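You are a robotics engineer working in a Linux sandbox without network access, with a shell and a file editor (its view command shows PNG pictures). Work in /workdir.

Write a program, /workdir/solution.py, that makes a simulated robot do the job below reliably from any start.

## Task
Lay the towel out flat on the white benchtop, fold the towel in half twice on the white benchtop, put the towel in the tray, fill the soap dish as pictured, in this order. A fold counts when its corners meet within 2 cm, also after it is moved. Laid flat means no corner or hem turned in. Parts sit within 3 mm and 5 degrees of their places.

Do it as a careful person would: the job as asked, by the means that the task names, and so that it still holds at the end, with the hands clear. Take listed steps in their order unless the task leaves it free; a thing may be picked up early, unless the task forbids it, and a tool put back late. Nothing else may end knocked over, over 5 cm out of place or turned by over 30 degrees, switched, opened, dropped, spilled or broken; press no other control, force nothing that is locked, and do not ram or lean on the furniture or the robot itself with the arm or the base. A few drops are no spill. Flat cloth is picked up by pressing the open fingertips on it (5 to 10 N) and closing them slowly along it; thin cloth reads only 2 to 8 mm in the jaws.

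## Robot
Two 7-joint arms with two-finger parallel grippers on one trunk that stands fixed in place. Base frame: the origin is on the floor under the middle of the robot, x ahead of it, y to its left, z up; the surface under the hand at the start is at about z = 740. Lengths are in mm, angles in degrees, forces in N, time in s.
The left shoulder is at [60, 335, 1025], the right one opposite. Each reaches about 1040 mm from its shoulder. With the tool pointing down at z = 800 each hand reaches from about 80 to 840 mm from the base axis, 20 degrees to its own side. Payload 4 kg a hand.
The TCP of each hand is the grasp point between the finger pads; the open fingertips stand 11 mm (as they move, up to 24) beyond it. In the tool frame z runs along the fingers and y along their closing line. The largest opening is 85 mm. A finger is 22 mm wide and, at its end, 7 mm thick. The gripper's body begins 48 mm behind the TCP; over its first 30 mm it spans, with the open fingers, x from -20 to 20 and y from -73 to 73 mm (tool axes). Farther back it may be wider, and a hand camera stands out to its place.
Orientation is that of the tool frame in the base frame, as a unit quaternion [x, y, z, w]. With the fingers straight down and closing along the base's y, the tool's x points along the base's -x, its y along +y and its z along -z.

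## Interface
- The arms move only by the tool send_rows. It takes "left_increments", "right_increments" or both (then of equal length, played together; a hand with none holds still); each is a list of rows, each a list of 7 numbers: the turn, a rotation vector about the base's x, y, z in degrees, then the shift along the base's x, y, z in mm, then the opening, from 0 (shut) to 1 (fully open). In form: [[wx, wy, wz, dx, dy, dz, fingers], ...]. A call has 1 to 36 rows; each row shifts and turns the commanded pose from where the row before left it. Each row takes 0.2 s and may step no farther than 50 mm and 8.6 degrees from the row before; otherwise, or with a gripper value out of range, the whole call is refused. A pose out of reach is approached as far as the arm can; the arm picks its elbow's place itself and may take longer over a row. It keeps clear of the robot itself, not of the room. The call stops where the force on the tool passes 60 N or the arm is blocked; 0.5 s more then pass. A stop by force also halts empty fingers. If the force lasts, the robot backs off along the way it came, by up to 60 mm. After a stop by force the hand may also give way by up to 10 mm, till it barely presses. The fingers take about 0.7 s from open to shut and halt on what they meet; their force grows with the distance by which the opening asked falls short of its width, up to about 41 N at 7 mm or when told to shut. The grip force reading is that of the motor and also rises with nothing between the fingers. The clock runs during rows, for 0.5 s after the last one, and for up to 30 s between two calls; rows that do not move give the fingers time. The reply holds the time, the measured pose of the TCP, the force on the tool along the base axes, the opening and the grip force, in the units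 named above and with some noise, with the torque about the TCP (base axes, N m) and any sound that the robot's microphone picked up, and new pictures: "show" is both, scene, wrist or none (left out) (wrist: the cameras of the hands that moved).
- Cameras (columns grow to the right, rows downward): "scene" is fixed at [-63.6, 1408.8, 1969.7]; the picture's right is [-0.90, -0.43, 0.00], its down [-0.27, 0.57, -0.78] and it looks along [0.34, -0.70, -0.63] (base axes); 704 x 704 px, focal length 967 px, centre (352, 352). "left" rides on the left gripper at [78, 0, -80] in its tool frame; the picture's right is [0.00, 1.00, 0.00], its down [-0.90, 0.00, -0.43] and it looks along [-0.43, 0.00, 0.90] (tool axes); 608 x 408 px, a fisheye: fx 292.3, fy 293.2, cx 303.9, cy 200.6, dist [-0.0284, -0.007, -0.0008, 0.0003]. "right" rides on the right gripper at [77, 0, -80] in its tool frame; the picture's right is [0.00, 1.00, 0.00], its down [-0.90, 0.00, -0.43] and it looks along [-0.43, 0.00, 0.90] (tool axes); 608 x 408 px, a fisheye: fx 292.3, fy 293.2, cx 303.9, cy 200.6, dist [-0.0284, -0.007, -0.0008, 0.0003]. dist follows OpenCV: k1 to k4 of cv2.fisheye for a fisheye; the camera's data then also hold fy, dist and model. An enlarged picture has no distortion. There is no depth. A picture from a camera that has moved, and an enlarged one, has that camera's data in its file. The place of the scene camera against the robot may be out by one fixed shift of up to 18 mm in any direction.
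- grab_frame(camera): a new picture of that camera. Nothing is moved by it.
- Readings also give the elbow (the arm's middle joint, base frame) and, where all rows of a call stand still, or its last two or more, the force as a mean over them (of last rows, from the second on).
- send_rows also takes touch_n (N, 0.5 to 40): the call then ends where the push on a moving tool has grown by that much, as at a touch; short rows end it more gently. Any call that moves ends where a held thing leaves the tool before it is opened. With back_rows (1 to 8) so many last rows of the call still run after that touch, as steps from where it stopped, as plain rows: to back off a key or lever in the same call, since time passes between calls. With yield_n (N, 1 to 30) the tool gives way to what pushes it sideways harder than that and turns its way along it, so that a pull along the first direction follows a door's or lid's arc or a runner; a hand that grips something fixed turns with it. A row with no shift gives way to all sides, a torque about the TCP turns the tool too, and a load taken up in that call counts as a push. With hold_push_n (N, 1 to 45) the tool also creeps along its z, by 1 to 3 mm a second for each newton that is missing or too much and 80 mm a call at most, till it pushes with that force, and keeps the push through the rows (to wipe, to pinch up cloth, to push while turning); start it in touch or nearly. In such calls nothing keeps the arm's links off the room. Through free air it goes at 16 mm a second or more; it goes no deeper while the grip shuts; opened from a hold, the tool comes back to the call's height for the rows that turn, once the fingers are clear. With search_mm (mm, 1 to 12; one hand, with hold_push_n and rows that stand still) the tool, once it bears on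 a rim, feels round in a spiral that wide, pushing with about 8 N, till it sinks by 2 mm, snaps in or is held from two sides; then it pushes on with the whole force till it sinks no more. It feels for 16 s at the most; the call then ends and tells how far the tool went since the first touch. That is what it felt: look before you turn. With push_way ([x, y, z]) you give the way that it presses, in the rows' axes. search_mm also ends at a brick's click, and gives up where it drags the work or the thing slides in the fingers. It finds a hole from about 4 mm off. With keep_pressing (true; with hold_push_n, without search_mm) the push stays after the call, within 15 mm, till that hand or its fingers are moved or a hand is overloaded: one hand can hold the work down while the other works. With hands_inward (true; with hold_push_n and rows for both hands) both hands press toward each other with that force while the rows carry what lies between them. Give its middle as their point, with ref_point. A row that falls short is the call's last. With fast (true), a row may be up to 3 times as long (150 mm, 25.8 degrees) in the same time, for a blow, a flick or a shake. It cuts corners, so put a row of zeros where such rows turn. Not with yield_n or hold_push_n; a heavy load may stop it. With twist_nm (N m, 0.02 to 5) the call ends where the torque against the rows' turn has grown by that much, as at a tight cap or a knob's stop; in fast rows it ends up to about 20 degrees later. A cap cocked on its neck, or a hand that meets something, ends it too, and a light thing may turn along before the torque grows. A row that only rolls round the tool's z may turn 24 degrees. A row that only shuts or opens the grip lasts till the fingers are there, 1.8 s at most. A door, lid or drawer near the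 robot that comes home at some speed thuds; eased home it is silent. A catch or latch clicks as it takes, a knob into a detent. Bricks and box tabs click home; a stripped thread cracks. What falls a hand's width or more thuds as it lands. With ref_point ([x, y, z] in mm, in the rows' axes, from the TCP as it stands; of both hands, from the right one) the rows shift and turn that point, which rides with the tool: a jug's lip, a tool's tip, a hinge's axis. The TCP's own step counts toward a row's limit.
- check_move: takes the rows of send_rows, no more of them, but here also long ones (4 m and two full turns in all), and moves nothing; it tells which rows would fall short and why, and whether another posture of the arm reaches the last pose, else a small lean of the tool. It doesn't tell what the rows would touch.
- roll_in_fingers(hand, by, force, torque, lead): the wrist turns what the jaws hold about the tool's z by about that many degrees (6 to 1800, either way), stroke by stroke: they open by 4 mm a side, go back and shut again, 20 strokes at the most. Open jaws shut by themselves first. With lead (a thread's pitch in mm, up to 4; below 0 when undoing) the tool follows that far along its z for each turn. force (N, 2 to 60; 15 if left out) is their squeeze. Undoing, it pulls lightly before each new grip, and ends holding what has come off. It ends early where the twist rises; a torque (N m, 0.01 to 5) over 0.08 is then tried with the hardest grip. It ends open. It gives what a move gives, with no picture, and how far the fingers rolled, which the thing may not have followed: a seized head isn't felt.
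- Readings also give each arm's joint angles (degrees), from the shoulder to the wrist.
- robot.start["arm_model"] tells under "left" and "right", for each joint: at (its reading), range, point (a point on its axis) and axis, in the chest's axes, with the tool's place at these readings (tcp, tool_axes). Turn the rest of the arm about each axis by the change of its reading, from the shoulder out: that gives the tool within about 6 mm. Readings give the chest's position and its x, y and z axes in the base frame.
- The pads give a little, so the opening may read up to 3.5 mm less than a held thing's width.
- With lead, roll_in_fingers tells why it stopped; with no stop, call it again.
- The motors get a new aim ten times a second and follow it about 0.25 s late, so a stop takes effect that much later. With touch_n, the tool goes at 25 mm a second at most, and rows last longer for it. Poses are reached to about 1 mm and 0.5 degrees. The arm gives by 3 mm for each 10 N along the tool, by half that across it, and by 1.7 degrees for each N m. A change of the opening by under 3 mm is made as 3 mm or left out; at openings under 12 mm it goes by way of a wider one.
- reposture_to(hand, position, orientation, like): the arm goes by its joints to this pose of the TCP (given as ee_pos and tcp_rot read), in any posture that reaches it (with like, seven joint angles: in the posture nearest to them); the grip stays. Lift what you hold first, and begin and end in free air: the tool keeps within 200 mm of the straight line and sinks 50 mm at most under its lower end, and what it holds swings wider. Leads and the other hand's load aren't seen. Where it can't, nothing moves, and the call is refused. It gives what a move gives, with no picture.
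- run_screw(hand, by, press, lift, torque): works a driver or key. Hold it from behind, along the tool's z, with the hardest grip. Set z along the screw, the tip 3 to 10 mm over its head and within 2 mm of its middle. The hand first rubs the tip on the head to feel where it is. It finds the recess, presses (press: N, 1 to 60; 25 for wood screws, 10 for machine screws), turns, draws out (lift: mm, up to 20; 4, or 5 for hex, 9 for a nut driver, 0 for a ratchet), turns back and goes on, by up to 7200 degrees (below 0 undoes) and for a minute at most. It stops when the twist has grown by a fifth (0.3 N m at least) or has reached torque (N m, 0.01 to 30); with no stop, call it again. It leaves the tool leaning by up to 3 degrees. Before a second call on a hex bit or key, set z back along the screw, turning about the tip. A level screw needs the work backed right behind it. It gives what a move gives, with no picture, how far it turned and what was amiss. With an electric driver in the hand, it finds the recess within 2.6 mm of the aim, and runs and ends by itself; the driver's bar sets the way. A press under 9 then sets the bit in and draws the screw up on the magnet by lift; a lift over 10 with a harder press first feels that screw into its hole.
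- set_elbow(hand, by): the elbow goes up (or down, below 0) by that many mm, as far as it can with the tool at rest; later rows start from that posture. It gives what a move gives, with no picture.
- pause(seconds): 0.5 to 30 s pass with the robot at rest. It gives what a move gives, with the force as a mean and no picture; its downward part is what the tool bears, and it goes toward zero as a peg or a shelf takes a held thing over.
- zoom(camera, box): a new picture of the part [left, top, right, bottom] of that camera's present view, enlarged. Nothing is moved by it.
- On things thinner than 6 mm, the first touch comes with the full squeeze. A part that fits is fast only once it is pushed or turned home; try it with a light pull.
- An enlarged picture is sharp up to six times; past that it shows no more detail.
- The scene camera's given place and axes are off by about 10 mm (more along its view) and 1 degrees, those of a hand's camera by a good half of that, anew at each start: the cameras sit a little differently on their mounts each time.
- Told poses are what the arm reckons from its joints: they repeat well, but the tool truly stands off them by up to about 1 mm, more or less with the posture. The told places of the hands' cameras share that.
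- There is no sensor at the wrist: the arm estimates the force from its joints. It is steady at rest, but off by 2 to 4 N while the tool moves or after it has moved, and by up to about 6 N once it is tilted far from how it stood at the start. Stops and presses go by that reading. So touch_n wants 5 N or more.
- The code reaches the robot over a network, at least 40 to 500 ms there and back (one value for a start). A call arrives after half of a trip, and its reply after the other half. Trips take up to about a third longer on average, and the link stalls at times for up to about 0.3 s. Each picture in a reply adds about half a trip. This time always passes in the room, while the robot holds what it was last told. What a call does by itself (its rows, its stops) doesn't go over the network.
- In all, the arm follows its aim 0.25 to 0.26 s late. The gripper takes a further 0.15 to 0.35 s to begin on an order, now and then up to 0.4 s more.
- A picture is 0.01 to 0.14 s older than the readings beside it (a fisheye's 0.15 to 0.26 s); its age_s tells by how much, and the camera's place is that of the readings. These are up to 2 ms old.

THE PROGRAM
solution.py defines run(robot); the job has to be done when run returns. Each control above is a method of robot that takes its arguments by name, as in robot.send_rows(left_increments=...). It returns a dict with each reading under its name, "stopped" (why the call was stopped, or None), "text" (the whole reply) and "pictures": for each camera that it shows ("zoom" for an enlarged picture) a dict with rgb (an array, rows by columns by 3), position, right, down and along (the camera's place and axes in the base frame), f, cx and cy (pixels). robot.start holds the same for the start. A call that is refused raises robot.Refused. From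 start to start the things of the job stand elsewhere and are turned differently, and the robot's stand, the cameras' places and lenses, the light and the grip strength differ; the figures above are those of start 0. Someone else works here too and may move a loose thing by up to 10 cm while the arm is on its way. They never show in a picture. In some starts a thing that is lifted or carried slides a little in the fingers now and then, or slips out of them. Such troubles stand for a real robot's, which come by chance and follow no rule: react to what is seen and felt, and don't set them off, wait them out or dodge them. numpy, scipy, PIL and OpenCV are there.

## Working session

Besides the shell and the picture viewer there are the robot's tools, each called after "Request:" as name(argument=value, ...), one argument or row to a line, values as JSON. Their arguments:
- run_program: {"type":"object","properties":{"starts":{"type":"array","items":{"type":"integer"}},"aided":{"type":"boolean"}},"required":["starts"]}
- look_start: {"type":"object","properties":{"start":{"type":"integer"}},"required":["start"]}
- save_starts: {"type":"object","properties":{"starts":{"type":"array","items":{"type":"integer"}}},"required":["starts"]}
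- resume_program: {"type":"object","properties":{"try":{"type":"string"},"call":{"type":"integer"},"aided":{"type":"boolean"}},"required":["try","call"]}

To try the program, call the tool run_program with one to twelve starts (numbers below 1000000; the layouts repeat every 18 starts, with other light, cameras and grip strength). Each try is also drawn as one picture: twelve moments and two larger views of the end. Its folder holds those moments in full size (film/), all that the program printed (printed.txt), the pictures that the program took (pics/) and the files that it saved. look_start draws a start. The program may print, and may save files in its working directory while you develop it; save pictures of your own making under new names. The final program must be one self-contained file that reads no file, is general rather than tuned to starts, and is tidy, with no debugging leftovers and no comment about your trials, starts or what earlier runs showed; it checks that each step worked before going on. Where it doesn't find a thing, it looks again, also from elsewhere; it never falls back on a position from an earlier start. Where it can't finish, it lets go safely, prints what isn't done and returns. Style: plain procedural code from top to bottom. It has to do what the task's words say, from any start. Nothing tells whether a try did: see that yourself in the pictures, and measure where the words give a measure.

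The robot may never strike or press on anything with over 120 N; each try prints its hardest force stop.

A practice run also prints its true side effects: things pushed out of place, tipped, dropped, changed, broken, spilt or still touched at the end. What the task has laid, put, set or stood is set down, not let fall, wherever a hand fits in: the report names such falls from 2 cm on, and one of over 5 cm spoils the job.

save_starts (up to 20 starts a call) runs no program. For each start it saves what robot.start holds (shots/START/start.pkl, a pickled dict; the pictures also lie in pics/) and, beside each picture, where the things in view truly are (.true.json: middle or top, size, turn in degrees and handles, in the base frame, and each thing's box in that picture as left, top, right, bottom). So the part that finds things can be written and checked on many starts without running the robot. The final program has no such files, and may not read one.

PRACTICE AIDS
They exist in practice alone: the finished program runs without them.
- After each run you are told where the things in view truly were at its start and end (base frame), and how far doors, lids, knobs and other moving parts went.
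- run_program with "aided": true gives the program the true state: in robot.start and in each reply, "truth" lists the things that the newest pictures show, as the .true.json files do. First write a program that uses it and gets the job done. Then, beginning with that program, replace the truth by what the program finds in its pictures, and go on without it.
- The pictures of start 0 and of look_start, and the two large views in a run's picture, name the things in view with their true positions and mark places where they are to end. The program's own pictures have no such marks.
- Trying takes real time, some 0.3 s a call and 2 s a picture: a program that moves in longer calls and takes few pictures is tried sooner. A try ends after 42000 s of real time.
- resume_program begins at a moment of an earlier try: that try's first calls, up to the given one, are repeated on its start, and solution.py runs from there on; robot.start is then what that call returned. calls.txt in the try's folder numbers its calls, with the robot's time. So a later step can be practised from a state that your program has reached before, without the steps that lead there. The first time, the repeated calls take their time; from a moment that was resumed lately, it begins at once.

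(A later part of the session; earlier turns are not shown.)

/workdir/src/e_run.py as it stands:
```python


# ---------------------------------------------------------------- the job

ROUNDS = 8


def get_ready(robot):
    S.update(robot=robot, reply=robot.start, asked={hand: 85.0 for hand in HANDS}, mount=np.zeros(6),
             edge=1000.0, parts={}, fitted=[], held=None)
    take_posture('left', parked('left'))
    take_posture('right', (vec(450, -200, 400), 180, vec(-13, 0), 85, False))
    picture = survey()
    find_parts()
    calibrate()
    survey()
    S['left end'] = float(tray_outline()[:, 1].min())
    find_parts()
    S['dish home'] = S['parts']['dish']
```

```bash
cd /workdir; cut -c1-260 runs/009_start11/log.txt | head -14; for s in 0 1 2 3 4 5 6 7 8 9 10; do echo "-- $s"; grep -h '!!' runs/009_start$s/log.txt | cut -c1-230; done; grep -h 'pick_part\|offset_in' runs/009_start10/log.txt | cut -c1-150
```

```text
  45.3 #15 fit_mount  -> ((-1.91,2.59,4.9,0.25,-0.04,0.45),0.18) 
  45.3 #15 fit_mount  -> ((-1.97,2.60,4.8,0.25,-0.02,0.45),0.19) 
  53.8 #18 ready 326 -464 213 {soap:(505,-306) grid:(446,-381) loofah:(644,-266) dish:(646,-150) lid:(531,-204)}
  53.8 #18 > move_part (dish,(635,-422))
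  59.0 #20 measure (pic,dish,(646,-150)) -> (646,-149) 
  69.6 #24 pick_part (dish,(635,-422)) -> (120,(-0.60,-1.05,-41.7)) L(330,580,340) w85.2 F(0,1,0) R(646,-149,100) w70.0 F(0,0,-1)
  69.6 #25 measure (pic,dish,(646,-150),74.6,12) -> (647,-149) 
  69.6 #25 offset_in_hand (dish,(-0.60,-1.05,-41.7)) -> (0.30,-0.14,-41.7) L(330,580,340) w85.2 F(0,1,0) R(646,-149,100) w70.0 F(0,0,-1)
  69.6 #26 STOP stopped in row 6 (right hand): the held thing left the tool; the commanded pose is now the measured one
  72.8 #26 !! move_part Mishap('the right hand did not get there: stopped in row 6 (right hand): the held thing left the tool; the commanded pose is now the measured one') L(330,580,340) w85.2 F(0,1,0) R(638,-337,99.8) w65.2 F(-1,1,0) (-55.2,8.2,-14.5,89.7,2.3
  91.5 #36 Traceback (most recent call last):
  File "solution.py", line 623, in make_room
    move_part(name, free_place(name, limits[name], S['parts'][name]))
    ~~~~~~~~~^^^^^^^^^^^^^^^^^^^^^^^^^^^^^^^^^^^^^^^^^^^^^^^^^^^^^^^^
-- 0
  70.4 #25 !! offset_in_hand Mishap('the dish is not in the fingers') L(330,580,340) w85.2 F(-1,0,1) R(700,-226,99.8) w65.2 F(-1,0,0) (-55.2,8.3,-14.2,89.5,1.90,82.4,41.1) (12.7,55.7,9.5,52.2,-8.4,72.5,-64.8)
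  98.3 #38 !! offset_in_hand Mishap('the dish is not in the fingers') L(330,580,340) w85.2 F(0,0,1) R(684,-227,99.3) w65.2 F(0,0,-1) (-55.2,8.3,-14.2,89.6,1.90,82.4,41.1) (11.7,53.3,5.7,57.2,-4.8,69.7,-51.5)
 131.8 #53 !! move_part Mishap('something lies where the dish was to go') L(330,580,340) w85.2 F(0,0,1) R(677,-414,33.1) w69.6 F(0,0,1) (-55.2,8.3,-14.2,89.6,1.90,82.4,41.1) (-6.5,56.2,3.1,64.3,-3.1,59.3,-35.2)
 180.5 #77 !! offset_in_hand Mishap('the loofah is not in the fingers') L(330,580,340) w85.2 F(1,0,0) R(592,-312,78.6) w50.0 F(0,0,0) (-55.1,8.3,-14.1,89.6,1.90,82.4,41.1) (2.00,41.9,0.20,85.1,-0.20,53.0,-1.50)
-- 1
-- 2
-- 3
-- 4
  66.1 #25 !! offset_in_hand Mishap('the grid is not in the fingers') L(330,580,340) w85.2 F(0,0,0) R(421,-299,79.6) w54.0 F(-1,0,0) (-56.4,8.4,-15.7,89.5,2.30,82.4,40.4) (37.2,30.2,44.7,120,-32.2,41.7,-1.80)
-- 5
  56.5 #25 !! offset_in_hand Mishap('the dish is not in the fingers') L(330,580,340) w85.3 F(0,1,0) R(548,-283,99.8) w65.6 F(-2,0,0) (-55.2,8.3,-14.4,89.5,2.10,82.4,40.6) (19.0,36.8,21.1,94.0,-15.6,52.2,-52.2)
-- 6
-- 7
  77.0 #36 !! offset_in_hand Mishap('the grid is not in the fingers') L(330,580,340) w85.3 F(3,0,1) R(524,-172,80.1) w54.3 F(2,3,-2) (-57.8,8.6,-17.3,89.4,2.30,82.5,40.6) (18.9,37.4,0.30,94.4,-0.30,48.2,-18.4)
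 120.6 #60 !! offset_in_hand Mishap('the loofah is not in the fingers') L(330,580,340) w85.3 F(3,0,1) R(431,-89.1,78.8) w50.8 F(0,2,0) (-57.7,8.6,-17.2,89.4,2.30,82.5,40.6) (26.2,33.3,-9.8,104,8.2,43.3,-40.4)
-- 8
  76.7 #36 !! offset_in_hand Mishap('the lid is not in the fingers') L(330,580,340) w85.1 F(0,0,0) R(656,-348,90.5) w14.0 F(0,0,0) (-56.3,8.5,-15.8,89.4,2.40,82.5,40.3) (6.0,48.8,15.9,68.3,-13.1,64.6,-34.7)
-- 9
 116.1 #58 !! offset_in_hand Mishap('the loofah is not in the fingers') L(330,580,340) w85.2 F(0,0,-2) R(734,-178,75.7) w50.0 F(-1,0,-1) (-57.1,8.6,-16.8,89.3,2.60,82.6,40.3) (18.0,64.3,25.7,39.4,-27.8,79.2,-90.6)
 140.1 #71 !! offset_in_hand Mishap('the loofah is not in the fingers') L(330,580,340) w85.2 F(0,0,0) R(732,-178,76.0) w50.0 F(0,-2,0) (-57.1,8.5,-16.7,89.3,2.60,82.6,40.3) (17.0,64.2,21.4,38.7,-23.3,79.3,-93.0)
-- 10
  73.2 #36 !! offset_in_hand Mishap('the soap is not in the fingers') L(330,580,340) w85.1 F(1,0,0) R(486,-337,81.0) w44.1 F(0,1,0) (-57.7,8.6,-17.7,89.3,2.90,82.6,40.1) (-0.40,30.7,1.20,107,-1.10,41.9,2.20)
  94.5 #49 !! offset_in_hand Mishap('the loofah is not in the fingers') L(330,580,340) w85.1 F(1,0,1) R(572,-299,78.9) w51.3 F(0,-1,0) (-57.7,8.6,-17.7,89.3,2.90,82.6,40.2) (2.50,39.9,-1.40,89.3,1.10,50.9,-4.3)
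  55.3 #24 pick_part (dish,(627,-420)) -> (135,(0.14,-0.86,-42.3)) L(330,580,340) w85.1 F(1,0,0) R(629,-160,101) w69.9 F(0,-1,-2)
  55.3 #25 offset_in_hand (dish,(0.14,-0.86,-42.3)) -> (0.03,0.64,-42.3) L(330,580,340) w85.1 F(1,0,0) R(629,-160,101) w69.9 F(0,-1,-2)
  73.2 #35 pick_part (soap,(491,-420)) -> (180,(0.66,0.09,-27.6)) L(330,580,340) w85.1 F(1,0,0) R(486,-337,81.0) w44.1 F(0,1,0)
  73.2 #36 !! offset_in_hand Mishap('the soap is not in the fingers') L(330,580,340) w85.1 F(1,0,0) R(486,-337,81.0) w44.1 F(0,1,0) (-57.7,8.6,-17.7,8
  94.5 #48 pick_part (loofah,(523,-420)) -> (180,(-0.16,0.23,-24.8)) L(330,580,340) w85.1 F(1,0,1) R(572,-299,78.9) w51.3 F(0,-1,0)
  94.5 #49 !! offset_in_hand Mishap('the loofah is not in the fingers') L(330,580,340) w85.1 F(1,0,1) R(572,-299,78.9) w51.3 F(0,-1,0) (-57.7,8.6,-17.
 115.7 #61 pick_part (soap,(403,-420)) -> (180,(-0.77,-0.35,-29.2)) L(330,580,340) w85.1 F(0,1,0) R(402,-293,83.3) w47.9 F(2,1,0)
 115.7 #62 offset_in_hand (soap,(-0.77,-0.35,-29.2)) -> (-1.29,0.67,-29.2) L(330,580,340) w85.1 F(0,1,0) R(402,-293,83.3) w47.9 F(2,1,0)
 133.3 #72 pick_part (grid,(459,-356)) -> (180,(0.95,0.15,-24.8)) L(330,580,340) w85.1 F(0,0,0) R(468,-231,80.8) w58.5 F(0,1,0)
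 133.3 #73 offset_in_hand (grid,(0.95,0.15,-24.8)) -> (0.34,0.29,-24.8) L(330,580,340) w85.1 F(0,0,0) R(468,-231,80.8) w58.5 F(0,1,0)
 151.8 #83 pick_part (lid,(571,-356)) -> (180,(0.48,0.75,-40.5)) L(330,580,340) w85.1 F(0,0,0) R(413,-85.9,91.0) w20.1 F(0,0,0)
 151.8 #84 offset_in_hand (lid,(0.48,0.75,-40.5)) -> (-2.25,0.48,-40.5) L(330,580,340) w85.1 F(0,0,0) R(413,-85.9,91.0) w20.1 F(0,0,0)
```

```bash
cd /workdir && ls && wc -l src/* dev/* && cat dev/build.sh && cat src/a_vision.py
```

```text
dev
pics
runs
shots
solution.py
src
start0
view
  268 src/a_vision.py
  238 src/b_motion.py
  172 src/c_parts.py
  252 src/d_towel.py
   19 src/e_run.py
  208 dev/base.py
    2 dev/build.sh
   68 dev/dbg.py
   18 dev/e1.py
   18 dev/e2.py
   36 dev/e3.py
   32 dev/e4.py
   37 dev/e5.py
   17 dev/geo.py
   52 dev/mock.py
   17 dev/mont.py
   10 dev/t1.py
   11 dev/t2.py
   14 dev/v1.py
   34 dev/v2.py
   17 dev/v3.py
   10 dev/x1.py
 1550 total
cat src/a_vision.py src/b_motion.py src/c_parts.py src/d_towel.py src/e_run.py ${1:+dev/dbg.py dev/$1.py} > solution.py
python -m pyflakes solution.py 2>/dev/null || python -c "import ast;ast.parse(open('solution.py').read())"
"""Lay the towel flat, fold it twice, put it in the tray, then fill the soap dish.

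Lengths are in mm and angles in degrees, in the base frame. A "tip" is the lowest point of
the shut fingers. All looking is done with the right hand's camera.
"""
import cv2
import numpy as np
from scipy.optimize import least_squares
from scipy.spatial.transform import Rotation

BENCH = 740.0
SHORT, LONG, DIAGONAL = 300.0, 400.0, 500.0
HANDS = ('left', 'right')
SIDE = {'left': 1, 'right': -1}
SHOULDER = {'left': np.array([60.0, 335, 1025]), 'right': np.array([60.0, -335, 1025])}
# Of each part: radius and height of the rim that it shows from above, its tint against the bench,
# the width that is gripped, how far the jaws squeeze it and how high their tips stand on it,
# how far it enters the dish's mouth before it is let go, and how high its foot sits in the dish.
PARTS = {
    'soap': dict(radius=24.0, rim=15.0, tint=(0.36, 1.05), grip=48, squeeze=4, hold=7.0, enters=7.0, seat=26),
    'grid': dict(radius=29.0, rim=12.0, tint=(0.27, 0.42), grip=58, squeeze=4, hold=5.5, enters=5.5, seat=4),
    'loofah': dict(radius=27.2, rim=8.0, tint=(0.0, 0.16), grip=55, squeeze=5, hold=4.0, enters=4.0, seat=16),
    'dish': dict(radius=35.0, rim=50.0, tint=(-0.55, -0.05), grip=70, squeeze=5, hold=25.0),
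    'lid': dict(radius=35.0, rim=8.0, tint=(-0.55, -0.05), grip=20, squeeze=6, hold=16.0, enters=5.0, seat=45),
}

# What the program knows: the robot, its last reply, the openings asked, the camera's correction.
S = {}


class Mishap(Exception):
    """A move or a grip went wrong; the step may be tried again."""


class GiveUp(Exception):
    """A step cannot be finished."""


# ---------------------------------------------------------------- geometry

def vec(*values):
    return np.array(values, float)


def length(v):
    return float(np.linalg.norm(v))


def unit(v):
    return np.asarray(v, float) / max(length(v), 1e-9)


def heading(v):
    return float(np.degrees(np.arctan2(v[1], v[0])))


def along(angle):
    return vec(np.cos(np.radians(angle)), np.sin(np.radians(angle)))


def across(v):
    return vec(-v[1], v[0])


def wrap(angle, period=360):
    return (angle + period / 2) % period - period / 2


# ---------------------------------------------------------------- pictures

def project(picture, points, mount=None):
    """Pixels of base-frame points; mount is the camera's shift and turn in the tool frame."""
    mount = S['mount'] if mount is None else mount
    tool = picture['tool']
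    axes = np.array([picture['right'], picture['down'], picture['along']], float)
    axes = Rotation.from_rotvec(tool.apply(mount[3:]), degrees=True).apply(axes)
    rays = (np.asarray(points, float) - picture['position'] - tool.apply(mount[:3])) @ axes.T
    x, y, z = np.moveaxis(rays, -1, 0)
    if 'dist' in picture:
        radius = np.hypot(x, y) + 1e-9
        theta = np.arctan2(radius, z)
        scale = theta * (1 + sum(k * theta ** (2 * i + 2) for i, k in enumerate(picture['dist']))) / radius
    else:
        scale = 1 / np.maximum(z, 1e-3)
    return np.stack([picture['cx'] + picture['f'] * scale * x,
                     picture['cy'] + picture.get('fy', picture['f']) * scale * y], -1)


def sample(picture, points):
    """Redness, yellowness (both against the bench) and brightness at a grid of points; nan if unseen."""
    pixels = project(picture, points).astype(np.float32)
    rgb = cv2.remap(picture['rgb'].astype(np.float32), pixels[..., 0], pixels[..., 1], cv2.INTER_LINEAR,
                    borderValue=(np.nan,) * 3)
    red, green, blue = np.moveaxis(np.log(rgb + 10), -1, 0)
    return np.stack([red - green - S['white'][0], green - blue - S['white'][1], green], -1).astype(np.float32)


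def plan_view(picture, low, high, height, step):
    """The picture seen from above on a level plane: rows run along x, columns along y."""
    x, y = np.meshgrid(np.arange(low[0], high[0], step), np.arange(low[1], high[1], step), indexing='ij')
    return sample(picture, np.stack([x, y, np.full_like(x, BENCH + height, float)], -1))


def slopes(view, blur):
    smooth = cv2.GaussianBlur(view, (0, 0), blur) * np.float32([1.5, 1.5, 1])
    return [np.nan_to_num(np.gradient(smooth, axis=k)) for k in (0, 1)]


def biggest_outline(mask, low, step):
    """Outline of the mask's biggest patch as base-frame points, or None."""
    mask = cv2.morphologyEx(mask.astype(np.uint8), cv2.MORPH_OPEN, np.ones((3, 3), np.uint8))
    outlines = cv2.findContours(mask, cv2.RETR_EXTERNAL, cv2.CHAIN_APPROX_NONE)[0]
    if not outlines:
        return None
    return (max(outlines, key=cv2.contourArea)[:, 0, ::-1] * step + np.asarray(low)).astype(np.float32)


def cloth_mask(view):
    return (view[..., 0] > 0.21) & (view[..., 1] < 0.36 * view[..., 0] + 0.02) & (view[..., 1] > -0.08)


def wood_mask(view):
    return (view[..., 0] > 0.12) & (view[..., 1] > 0.36 * view[..., 0] + 0.02)


def ring_fit(view, radius, step):
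    """For each place, the share of a circle round it that runs along an edge."""
    gx, gy = slopes(view, 1.0)
    power = (gx ** 2 + gy ** 2).sum(-1)
    power = 0.6 * power + 0.4 * cv2.dilate(power, np.ones((7, 7), np.uint8)) + 0.008 ** 2
    reach = int(radius / step) + 4
    x, y = np.mgrid[-reach:reach + 1, -reach:reach + 1]
    ring = np.exp(-0.5 * (np.hypot(x, y) - radius / step) ** 2)
    ring /= ring.sum()
    angle = 2 * np.arctan2(y, x)
    return (cv2.filter2D((gx ** 2 - gy ** 2).sum(-1) / power, -1, ring * np.cos(angle))
            + cv2.filter2D(2 * (gx * gy).sum(-1) / power, -1, ring * np.sin(angle)))


def disc_mean(image, radius):
    reach = int(radius)
    x, y = np.mgrid[-reach:reach + 1, -reach:reach + 1]
    disc = (np.hypot(x, y) <= radius).astype(np.float32)
    return cv2.filter2D(np.nan_to_num(image), -1, disc / disc.sum())


def spot_part(picture, name, low, high, step, lift=0.0, taken=()):
    """The likeliest place of a part within a box, and how well it fits there (up to about 1)."""
    part = PARTS[name]
    low, high = np.asarray(low) - 45, np.asarray(high) + 45
    view = plan_view(picture, low, high, part['rim'] + lift, step)
    fit = ring_fit(view, part['radius'], step)
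    if name == 'dish':
        fit = 0.55 * (fit + ring_fit(view, part['radius'] - 4.5, step))
    if name == 'lid':
        fit = 0.75 * fit + 0.35 * ring_fit(plan_view(picture, low, high, 28 + lift, step), 10, step)
    tint = disc_mean(view[..., :2], (part['radius'] - 2) / step)
    own = vec(*part['tint'])
    share = tint @ own / (own @ own)
    off = np.abs(tint @ across(unit(own)))
    weakest = 0.15 if name in ('dish', 'lid') else 0.45
    fit = fit * np.clip(share / weakest, 0, 1) * np.clip(3.2 - share, 0, 1)
    fit = fit * np.clip(2 - off / (0.05 + 0.22 * length(own)), 0, 1)
    for place in taken:
        cv2.circle(fit, tuple(int(i) for i in ((place - low) / step)[::-1]), int(40 / step), 0, -1)
    margin = int(45 / step)
    fit = fit[margin:-margin, margin:-margin]
    best = np.unravel_index(fit.argmax(), fit.shape)
    return low + (np.array(best) + margin) * step, float(fit[best])


def fit_rim(picture, name, centre, lift=0.0):
    """The middle of a part to a fraction of a mm, from its outline along 90 spokes."""
    part = PARTS[name]
    spokes = np.array([along(a) for a in range(0, 360, 4)])
    for width in (3.0, 1.5):
        radii = part['radius'] + np.arange(-width, width + 0.01, 0.1)
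        wall_seen = spokes @ (picture['position'][:2] - centre) > part['radius']
        heights = BENCH + lift + np.where(wall_seen & (name != 'dish'), 1, part['rim'])
        points = np.zeros((len(spokes), len(radii), 3))
        points[..., :2] = centre + spokes[:, None] * radii[:, None]
        points[..., 2] = heights[:, None]
        view = cv2.GaussianBlur(sample(picture, points), (0, 0), 2.5, sigmaY=0.7)
        weights = (0, 1, 0) if name == 'soap' else (1.5, 1.5, 1)
        edges = np.nan_to_num(np.linalg.norm(np.gradient(view, axis=1) * weights, axis=-1))
        found = radii[edges.argmax(1)] - part['radius']
        fit = least_squares(lambda p: spokes @ p[:2] + p[2] - found, np.zeros(3), loss='cauchy', f_scale=0.25)
        centre = centre + fit.x[:2]
    return centre, float(np.mean(np.abs(fit.fun) < 0.6))


def first_line(view, start, least):
    """Going down from row start, the first row along which a straight edge crosses most of the view."""
    slope = cv2.blur(slopes(view, 0.8)[0], (31, 1))
    crest = np.linalg.norm(slope - cv2.blur(slope, (1, 15)), axis=-1)
    share = np.clip(crest / 0.012, 0, 1).mean(1)
    hits = [row for row in range(min(start, len(share) - 1), 6, -1) if share[row] > least]
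    if not hits:
        return None
    return hits[0] - 6 + int(np.linalg.norm(slope, axis=-1).mean(1)[hits[0] - 6:hits[0] + 1].argmax())


def find_tray(picture, low, high):
    """Middle of the tray and heading of its long side, or None."""
    view = cv2.blur(plan_view(picture, low, high, 24, 2.0), (3, 3))
    wood = cv2.morphologyEx(wood_mask(view).astype(np.uint8), cv2.MORPH_OPEN, np.ones((5, 5), np.uint8))
    outline = biggest_outline(cv2.morphologyEx(wood, cv2.MORPH_CLOSE, np.ones((9, 9), np.uint8)), low, 2.0)
    if outline is None:
        return None
    centre, size, angle = cv2.minAreaRect(outline)
    if not (205 < min(size) < 255 and 255 < max(size) < 305):
        return None
    return vec(*centre), wrap(angle + (90 if size[1] > size[0] else 0), 180)


def fit_mount(sights, guess):
    """The camera's shift and turn on the hand that make all sights of the soap agree."""
    def misses(p):
        soap = vec(p[6], p[7], BENCH + 8)
        errors = [(project(picture, soap, p[:6]) - pixel) * length(soap - picture['position']) / picture['f'] / 0.3
                  for picture, pixel in sights]
        return np.r_[np.ravel(errors), p[:3] / 5, p[3:6] / 0.5]
    fit = least_squares(misses, np.r_[np.zeros(6), guess])
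    return fit.x[:6], 0.3 * float(np.abs(fit.fun[:-6]).max())


def fit_leg(points):
    """A straight line through points that run away from a corner: its middle, way and worst miss."""
    middle = points.mean(0)
    way = np.linalg.svd(points - middle)[2][0]
    way = way * np.sign(way @ (points[-1] - points[0]))
    return middle, way, float(np.abs((points - middle) @ across(way)).max())


def find_corners(outline, creases, low):
    """Tips of the outline. 'sure' tells how much each looks like a bare corner of the towel."""
    steps = np.r_[0, np.cumsum(np.linalg.norm(np.diff(outline, axis=0), axis=1))]
    line = np.stack([np.interp(np.arange(steps[-1]), steps, outline[:, k]) for k in (0, 1)], -1)
    line = sum(np.roll(line, k, 0) for k in range(-2, 3)) / 5
    back, ahead = np.roll(line, 18, 0) - line, np.roll(line, -18, 0) - line
    angles = np.abs(wrap(np.degrees(np.arctan2(*back.T[::-1]) - np.arctan2(*ahead.T[::-1]))))
    corners = []
    for i in np.flatnonzero(angles < 130):
        if angles[i] > angles.take(range(i - 20, i + 21), mode='wrap').min():
            continue
        if cv2.pointPolygonTest(outline, tuple(map(float, line[i] + (back[i] + ahead[i]) / 2)), False) < 0:
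            continue
        legs = [fit_leg(line.take(i + sign * np.arange(7, 42), 0, mode='wrap')) for sign in (1, -1)]
        (p, u, miss_u), (q, v, miss_v) = legs
        angle = np.degrees(np.arccos(np.clip(u @ v, -1, 1)))
        point = p + u * ((q - p) @ across(v)) / (u @ across(v)) if 50 < angle < 130 else line[i]
        wedge = np.array([line[i] + a * u + b * v for a in range(7, 48, 2) for b in range(7, 36, 2)
                          for u, v in ((u, v), (v, u))])
        cells = np.clip((wedge - low).astype(int), 0, np.array(creases.shape) - 1)
        flaws = vec((angle - 90) / 16, max(miss_u, miss_v) / 3.5, length(point - line[i]) / 8,
                    np.percentile(creases[cells[:, 0], cells[:, 1]], 97) / 0.07)
        corners.append(dict(point=point if length(point - line[i]) < 6 else line[i], legs=(u, v),
                            inward=unit(u + v), sure=float(np.exp(-flaws @ flaws)), flaws=flaws))
    return corners


def fit_rectangle(outline):
    """The outline's bounding rectangle: middle, way of its long side, size, and its widest gap to the cloth."""
    box = cv2.boxPoints(cv2.minAreaRect(outline)).astype(float)
    sides = sorted((box[1] - box[0], box[2] - box[1]), key=length)
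    rim = [box[k] + (box[k - 1] - box[k]) * t for k in range(4) for t in np.arange(0, 1, 0.05)]
    gap = max(-cv2.pointPolygonTest(outline, tuple(map(float, p)), True) for p in rim)
    return dict(middle=box.mean(0), way=unit(sides[1]), size=vec(length(sides[0]), length(sides[1])), gap=gap)
```

```bash
cd /workdir && cat src/b_motion.py src/c_parts.py
```

```text
# ---------------------------------------------------------------- moving

def pose(hand):
    return vec(*S['reply'][hand + '_ee_pos']), Rotation.from_quat(S['reply'][hand + '_tcp_rot'])


def width_of(hand):
    return S['reply'][hand + '_width']


def finger_reach(width):
    """How far the fingertips stand beyond the TCP at this opening."""
    return np.sqrt(57.15 ** 2 - (width / 2 - 5.2) ** 2) - 32.5


def tip_of(hand):
    """Place of the fingertips, with their height over the bench."""
    position, turn = pose(hand)
    return position + turn.apply([0, 0, finger_reach(width_of(hand))]) - [0, 0, BENCH]


def middle_yaw(hand, place):
    """The yaw in the middle of the last joint's range. The fingers close along yaw + 90."""
    return heading(np.asarray(place)[:2] - SHOULDER[hand][:2]) - 10 * SIDE[hand] + 180


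def yaw_of(hand):
    position, turn = pose(hand)
    middle = middle_yaw(hand, position)
    return middle + wrap(heading(turn.apply([0, 1, 0])) - 90 - middle)


def yaw_to_close(hand, place, way, later_turn=0.0):
    """Of the two yaws that close the fingers along a way, the one that leaves room for a later turn."""
    middle = middle_yaw(hand, place) - later_turn / 2
    return middle + wrap(heading(way) - 90 - middle, 180)


def hand_pose(hand, tip, yaw, lean=(0.0, 0.0), width=0.0, level=False):
    """TCP pose that puts the lowest fingertip at tip, with the wrist leaning the way of lean by its length.

    The wrist leans further toward the shoulder where the arm would not reach.
    With level, it leans only so that both fingertips stay equally high.
    """
    tip = vec(*tip) + [0, 0, BENCH]
    middle = middle_yaw(hand, tip)
    yaw = np.clip(yaw, middle - 145, middle + 145)
    homeward = unit((SHOULDER[hand] - tip)[:2])
    for extra in range(76):
        tilt = homeward * extra + lean
        if level:
            tilt = along(yaw) * (tilt @ along(yaw))
        turn = (Rotation.from_rotvec([-tilt[1], tilt[0], 0], degrees=True)
                * Rotation.from_euler('yz', [180, yaw], degrees=True))
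        axes = turn.as_matrix()
        position = tip - axes[:, 2] * finger_reach(width) + [0, 0, 11 * abs(axes[2, 0]) + 7 * abs(axes[2, 1])]
        if length(position - 310 * axes[:, 2] - SHOULDER[hand]) < 703:
            break
    return position, turn


def lean_at(hand, place, other=None):
    """Leans that keep the hand off what stands at the back of the bench, and off the other hand."""
    back = np.interp(place[0] - S['edge'], (210, 300), (0, 20))
    aside = 0 if other is None else np.interp(abs(other[1] - place[1]), (60, 260), (27, 0))
    return vec(-back, SIDE[hand] * aside)


def move(paths, step=45.0, rows=1, rest=0, **options):
    """Drive each hand through its list of (position, turn, opening); None keeps what was."""
    now = {hand: (*pose(hand), S['asked'][hand]) for hand in paths}
    plan = {hand: [] for hand in paths}
    for goals in zip(*paths.values()):
        legs = {}
        for hand, goal in zip(paths, goals):
            old = now[hand]
            new = now[hand] = tuple(o if g is None else g for g, o in zip(goal, old))
            legs[hand] = ((new[1] * old[1].inv()).as_rotvec(degrees=True), new[0] - old[0], old[2], new[2])
        count = max(rows, *(int(np.ceil(max(length(w) / 8.3, length(d) / step))) for w, d, _, _ in legs.values()))
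        for hand, (w, d, first, last) in legs.items():
            plan[hand] += [[*w / count, *d / count, (first + (last - first) * (i + 1) / count) / 85]
                           for i in range(count)]
    for hand in paths:
        S['asked'][hand] = now[hand][2]
        plan[hand] = np.array(plan[hand] + [[0] * 6 + [now[hand][2] / 85]] * rest, float).tolist()
    for first in range(0, len(plan[hand]), 36):
        S['reply'] = S['robot'].send_rows(**{h + '_increments': plan[h][first:first + 36] for h in paths}, **options)
        if S['reply']['stopped']:
            break
    if options:
        return bool(S['reply']['stopped'])
    for hand in paths:
        if length(pose(hand)[0] - now[hand][0]) > 12:
            raise Mishap(f"the {hand} hand did not get there: {S['reply']['stopped'] or 'out of reach'}")
    return False


def shift(hands, by, **options):
    return move({hand: [(pose(hand)[0] + by, None, None)] for hand in hands}, **options)


def grip(hands, width, **options):
    return move({hand: [(None, None, width)] for hand in hands}, **options)


def travel(goals, clear=110.0):
    """Take hands over everything on the bench to their goals (tip, yaw, lean, width, level)."""
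    paths = {}
    for hand, (tip, yaw, lean, width, level) in goals.items():
        start, first_yaw = tip_of(hand), yaw_of(hand)
        up = vec(*start[:2], max(start[2], clear))
        over = vec(*tip[:2], max(tip[2], clear))
        halfway = (up + over) / 2
        paths[hand] = [(pose(hand)[0] + up - start, None, None),
                       (*hand_pose(hand, halfway, (first_yaw + yaw) / 2, lean_at(hand, halfway)), width),
                       (*hand_pose(hand, over, yaw, lean, width, level), width),
                       (*hand_pose(hand, tip, yaw, lean, width, level), width)]
    move(paths)


def parked(hand):
    return vec(330, 580 * SIDE[hand], 340), 180, vec(0, 0), 85, False


def posture_for(hand, position, turn):
    """Joint angles for a pose with the elbow up and the last joint near the middle of its range."""
    model = S['robot'].start['arm_model'][hand]
    bearing = heading(position - SHOULDER[hand])
    joints = vec(-SIDE[hand] * bearing, 40, -20, 70, 10, 70, SIDE[hand] * bearing)
    for _ in range(60):
        spin, offset, axes, points = np.eye(3), vec(*S['robot'].start['chest position']), [], []
        for axis, point, angle in zip(model['axis'], model['point'], joints - model['at']):
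            axes.append(spin @ axis)
            points.append(spin @ point + offset)
            own = Rotation.from_rotvec(unit(axis) * angle, degrees=True).as_matrix()
            spin, offset = spin @ own, offset + spin @ (point - own @ point)
        tcp = spin @ model['tcp'] + offset
        twist = turn * Rotation.from_matrix(spin @ np.array(model['tool_axes']).T).inv()
        jacobian = np.array([np.r_[np.cross(a, tcp - p), 300 * a] for a, p in zip(axes, points)]).T
        jacobian[:, 2] = 0
        change = np.degrees(np.linalg.solve(jacobian.T @ jacobian + 100 * np.eye(7),
                                            jacobian.T @ np.r_[position - tcp, 300 * twist.as_rotvec()]))
        joints += change / max(1, np.abs(change).max() / 15)
    return joints


def take_posture(hand, goal):
    position, turn = hand_pose(hand, *goal)
    S['reply'] = S['robot'].reposture_to(hand=hand, position=position.tolist(), orientation=turn.as_quat().tolist(),
                                         like=posture_for(hand, position, turn).tolist())


# ---------------------------------------------------------------- looking

def photo(box=None):
    """A picture from the right hand: the whole view, or a box of it enlarged."""
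    if box is None:
        picture = S['robot'].grab_frame(camera='right')['pictures']['right']
    else:
        picture = S['robot'].zoom(camera='right', box=[int(v) for v in box])['pictures']['zoom']
    return dict(picture, position=vec(*picture['position']), tool=pose('right')[1])


def close_up(whole, place, height, radius):
    """An enlarged picture of what lies round a place."""
    point = vec(*place, BENCH + height)
    half = int(np.clip(radius * whole['f'] / length(point - whole['position']), 36, 150))
    middle = np.clip(project(whole, point), half, np.array(whole['rgb'].shape[1::-1]) - half).astype(int)
    return photo(np.r_[middle - half, middle + half])


def look_down(place, height):
    """Hold the camera high over a place; gives the whole view and its middle enlarged."""
    travel({'right': (vec(place[0] - 50, place[1], height), 180, vec(-13, 0), 85, False)})
    return photo(), photo([152, 0, 456, 304])


def survey():
    """Find the bench's front and right edges, the towel and the tray."""
    for x, y in ((490, -80), (430, -40), (540, -130)):
        travel({'right': (vec(x, y, 480), 180, vec(-18, 0), 85, False)})
        picture, low = photo(), vec(150, -700)
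        S['white'] = vec(0, 0)
        S['white'] = np.nanmedian(plan_view(picture, (450, -400), (750, 400), 0, 4.0)[..., :2], axis=(0, 1))
        view = plan_view(picture, low, (950, 700), 0, 2.0)
        towel = biggest_outline(cloth_mask(view), low, 2.0)
        if towel is None:
            continue
        row, column = ((towel.min(0) - low) / 2).astype(int)
        front = first_line(view[:, 150:550], row, 0.72)
        right = front and first_line(view[front + 10:front + 160].swapaxes(0, 1).copy(), column - 80, 0.95)
        tray = right and find_tray(picture, (low[0] + 2 * front, towel[:, 1].mean()), (1000, 700))
        if tray:
            S['edge'], S['right end'] = low + (2 * front, 2 * right)
            S['tray'], S['towel'] = tray, towel
            return picture
    raise GiveUp('the bench, the towel and the tray were not all found')


def find_parts():
    """Where the soap dish's loose parts lie, seen from high up."""
    low, high = vec(S['edge'] + 20, S['right end'] + 20), vec(S['edge'] + 520, S['right end'] + 640)
    missing = [name for name in PARTS if name not in S['fitted']]
    taken = []
    for dx, dy in ((200, 250), (150, 150), (260, 380)):
        picture = look_down((S['edge'] + dx, S['right end'] + dy), 400)[1]
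        for name in list(missing):
            place, fit = spot_part(picture, name, low, high, 1.0, taken=taken)
            if fit > 0.45:
                S['parts'][name] = place
                taken.append(place)
                missing.remove(name)
        if not missing:
            return
    raise GiveUp('not found: ' + ', '.join(missing))


def calibrate():
    """Work out how the right camera sits on its hand, by looking at the soap from five sides."""
    for _ in range(3):
        soap, pictures = S['parts']['soap'], []
        x = min(soap[0] - 50, S['edge'] + 150)
        for tip, yaw, lean in (((x, soap[1] + 230, 340), 180, -13), ((x, soap[1] - 200, 340), 180, -13),
                               ((*soap, 120), 270, 0), ((*soap, 120), 180, 0), ((*soap, 120), 90, 0)):
            travel({'right': (vec(*tip), yaw, vec(lean, 0), 85, False)})
            pictures.append(close_up(photo(), soap, 8, 70))
        for _ in range(2):
            places = [spot_part(picture, 'soap', soap - 30, soap + 30, 0.7)[0] for picture in pictures]
            sights = [(picture, project(picture, vec(*fit_rim(picture, 'soap', place)[0], BENCH + 8)))
                      for picture, place in zip(pictures, places)]
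            S['mount'], miss = fit_mount(sights, soap)
        if miss < 0.8:
            return
        S['mount'] = np.zeros(6)
        find_parts()
    raise GiveUp('the camera could not be calibrated')


# ---------------------------------------------------------------- the soap dish's parts

def tray_outline():
    middle, bearing = S['tray']
    u = along(bearing)
    return np.float32([middle + 138 * a * u + 113 * b * across(u) for a, b in ((1, 1), (1, -1), (-1, -1), (-1, 1))])


def room_at(place, without):
    """Distance from a place to the nearest other part, or to the towel."""
    gaps = [length(place - other) - PARTS[name]['radius'] for name, other in S['parts'].items() if name != without]
    return min(gaps + [-cv2.pointPolygonTest(S['towel'], tuple(map(float, place)), True)])


def best_yaw(name, places):
    """The yaw that leaves the fingers and the camera most room at all these places."""
    def merit(yaw):
        out = PARTS[name]['grip'] / 2 + 14
        room = min(room_at(place + sign * out * along(yaw + 90), name) for place in places for sign in (1, -1))
        camera = max(place[0] - 100 * along(yaw)[0] for place in places) - S['edge']
        tilt = max(np.degrees(np.arccos(-hand_pose('right', (*place, 60), yaw, level=True)[1].as_matrix()[2, 2]))
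                   for place in places)
        return min(room, 28) - 0.2 * max(0, camera - 380) - tilt - abs(yaw - 180) / 100
    return max(range(75, 286, 15), key=merit)


def hover_camera(place, yaw, height, width):
    """Hold the right camera straight over a place and take the whole view."""
    travel({'right': (vec(*(place + 78 * along(yaw)), height), yaw, vec(0, 0), width, False)}, clear=95)
    return photo()


def measure(whole, name, guess, lift=0.0, within=35):
    """The exact middle of a part that should lie near guess, or None."""
    picture = close_up(whole, guess, PARTS[name]['rim'] + lift, 80)
    place, fit = spot_part(picture, name, guess - within, guess + within, 0.7, lift)
    if fit < 0.3:
        return None
    place, share = fit_rim(picture, name, place, lift)
    return place if share > 0.5 else None


def pick_part(name, goal):
    """Grip a part by its top and lift it. Gives the yaw, and how far the part's middle is from the TCP."""
    part = PARTS[name]
    yaw = best_yaw(name, [S['parts'][name], goal])
    wide = min(part['grip'] + 16, 85)
    place = measure(hover_camera(S['parts'][name], yaw, 110, wide), name, S['parts'][name])
    if place is None:
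        raise Mishap(f'the {name} is not where it was')
    S['parts'][name] = place
    turn = hand_pose('right', (*place, 100), yaw, level=True)[1]
    fingers = turn.apply([0, 0, finger_reach(part['grip'])])
    position = vec(*place, BENCH + part['hold']) - fingers
    move({'right': [(position + [0, 0, 95], turn, wide), (position + [0, 0, 50], turn, wide)]})
    if move({'right': [(position, turn, wide)]}, step=5, touch_n=10):
        raise Mishap(f'the fingers met something beside the {name}')
    grip(['right'], part['grip'] - part['squeeze'], rows=3, rest=3)
    offset = vec(*place, BENCH) - pose('right')[0]
    S['held'] = name
    shift(['right'], vec(0, 0, 75), step=20)
    return yaw, offset


def offset_in_hand(name, offset):
    """Where the held part really sits in the fingers; it may have slid or been lost."""
    foot = pose('right')[0] + offset
    place = measure(photo(), name, foot[:2], foot[2] - BENCH, 12)
    if place is None:
        raise Mishap(f'the {name} is not in the fingers')
    return vec(*place, foot[2]) - pose('right')[0]


def let_go_of_part():
    """Open and rise; a part that is still held is first set down where there is room."""
    name, S['held'] = S['held'], None
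    if name and tip_of('right')[2] > PARTS[name]['hold'] + 3:
        place = free_place(name, S['right end'] + 450, tip_of('right')[:2])
        here = tip_of('right')
        move({'right': [(pose('right')[0] + vec(*(spot - here[:2]), height - here[2]), None, None)
                        for spot, height in ((here[:2], 100), (place, 100), (place, PARTS[name]['hold'] + 12))]})
        shift(['right'], vec(0, 0, -11), step=4, touch_n=8)
        S['parts'][name] = place
    grip(['right'], min(85, width_of('right') + 14), rows=2, rest=2)
    shift(['right'], vec(0, 0, max(0, 100 - tip_of('right')[2])), step=30)


def move_part(name, goal):
    offset = offset_in_hand(name, pick_part(name, goal)[1])
    position = vec(*goal, BENCH) - offset
    move({'right': [(position + [0, 0, 75], None, None), (position + [0, 0, 22], None, None)]}, step=35)
    if move({'right': [(position, None, None)]}, step=5, touch_n=8) and pose('right')[0][2] > position[2] + 3:
        raise Mishap(f'something lies where the {name} was to go')
    S['held'], S['parts'][name] = None, goal
    let_go_of_part()


def free_place(name, leftmost, near):
    """A roomy place on the bench for a part, no further left than leftmost."""
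    places = [vec(x, y) for x in np.arange(S['edge'] + 45, S['edge'] + 311, 8)
              for y in np.arange(S['right end'] + 42, max(leftmost, S['right end'] + 43), 8)]
    return max(places, key=lambda p: min(room_at(p, name), 65) - 0.01 * length(p - near) - 0.03 * p[1])


def make_room():
    """Move parts that lie where the towel is to be spread to the right end of the bench."""
    for _ in range(12):
        limits = {name: S['left end'] - (590 if name == 'dish' else 555) for name in PARTS}
        inside = [name for name, place in S['parts'].items()
                  if place[1] > limits[name] + 8 and place[0] < S['edge'] + 410]
        if not inside:
            return
        name = 'dish' if 'dish' in inside else min(inside, key=lambda n: S['parts'][n][1])
        try:
            move_part(name, free_place(name, limits[name], S['parts'][name]))
            if len(inside) == 1:
                find_parts()
        except Mishap:
            let_go_of_part()
            find_parts()
    raise GiveUp('no room could be made for the towel')


def insert_part(name):
    """Carry a part to the dish, lower it into the mouth and let go."""
    part, dish = PARTS[name], S['parts']['dish']
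    yaw, offset = pick_part(name, dish)
    rim = BENCH + PARTS['dish']['rim']
    move({'right': [(vec(*(dish + 78 * along(yaw)), rim + 30) - offset, None, None)]}, step=35)
    dish = measure(photo(), 'dish', dish)
    if dish is None:
        raise Mishap('the dish is not where it was')
    S['parts']['dish'] = dish
    offset = offset_in_hand(name, offset)
    position = vec(*dish, rim) - offset
    move({'right': [(position + [0, 0, 25], None, None), (position + [0, 0, 5], None, None)]}, step=25)
    move({'right': [(position + [0, 0, 3], None, None)]})
    shift(['right'], vec(0, 0, -part['enters'] - 6), step=2, touch_n=7)
    entered = position[2] - pose('right')[0][2]
    if not part['enters'] - 2.5 < entered < part['enters'] + 2.5:
        raise Mishap(f'the {name} did not go into the dish')
    if name == 'lid':
        shift(['right'], vec(0, 0, 0), rows=5, hold_push_n=12)
    else:
        shift(['right'], vec(0, 0, 1.5))
    S['held'] = None
    let_go_of_part()
    return yaw


def sits_in_dish(name, yaw):
    dish = S['parts']['dish']
    place = measure(hover_camera(dish, yaw, 130, 85), name, dish, PARTS[name]['seat'], 12)
    return place is not None and length(place - dish) < 3


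def fill_dish():
    for name in ('grid', 'loofah', 'soap', 'lid'):
        for _ in range(6):
            try:
                if sits_in_dish(name, insert_part(name)):
                    break
                raise Mishap(f'the {name} is not seen in the dish')
            except Mishap:
                let_go_of_part()
                find_parts()
        else:
            raise GiveUp(f'the {name} could not be put in')
        S['fitted'].append(name)
        del S['parts'][name]
```

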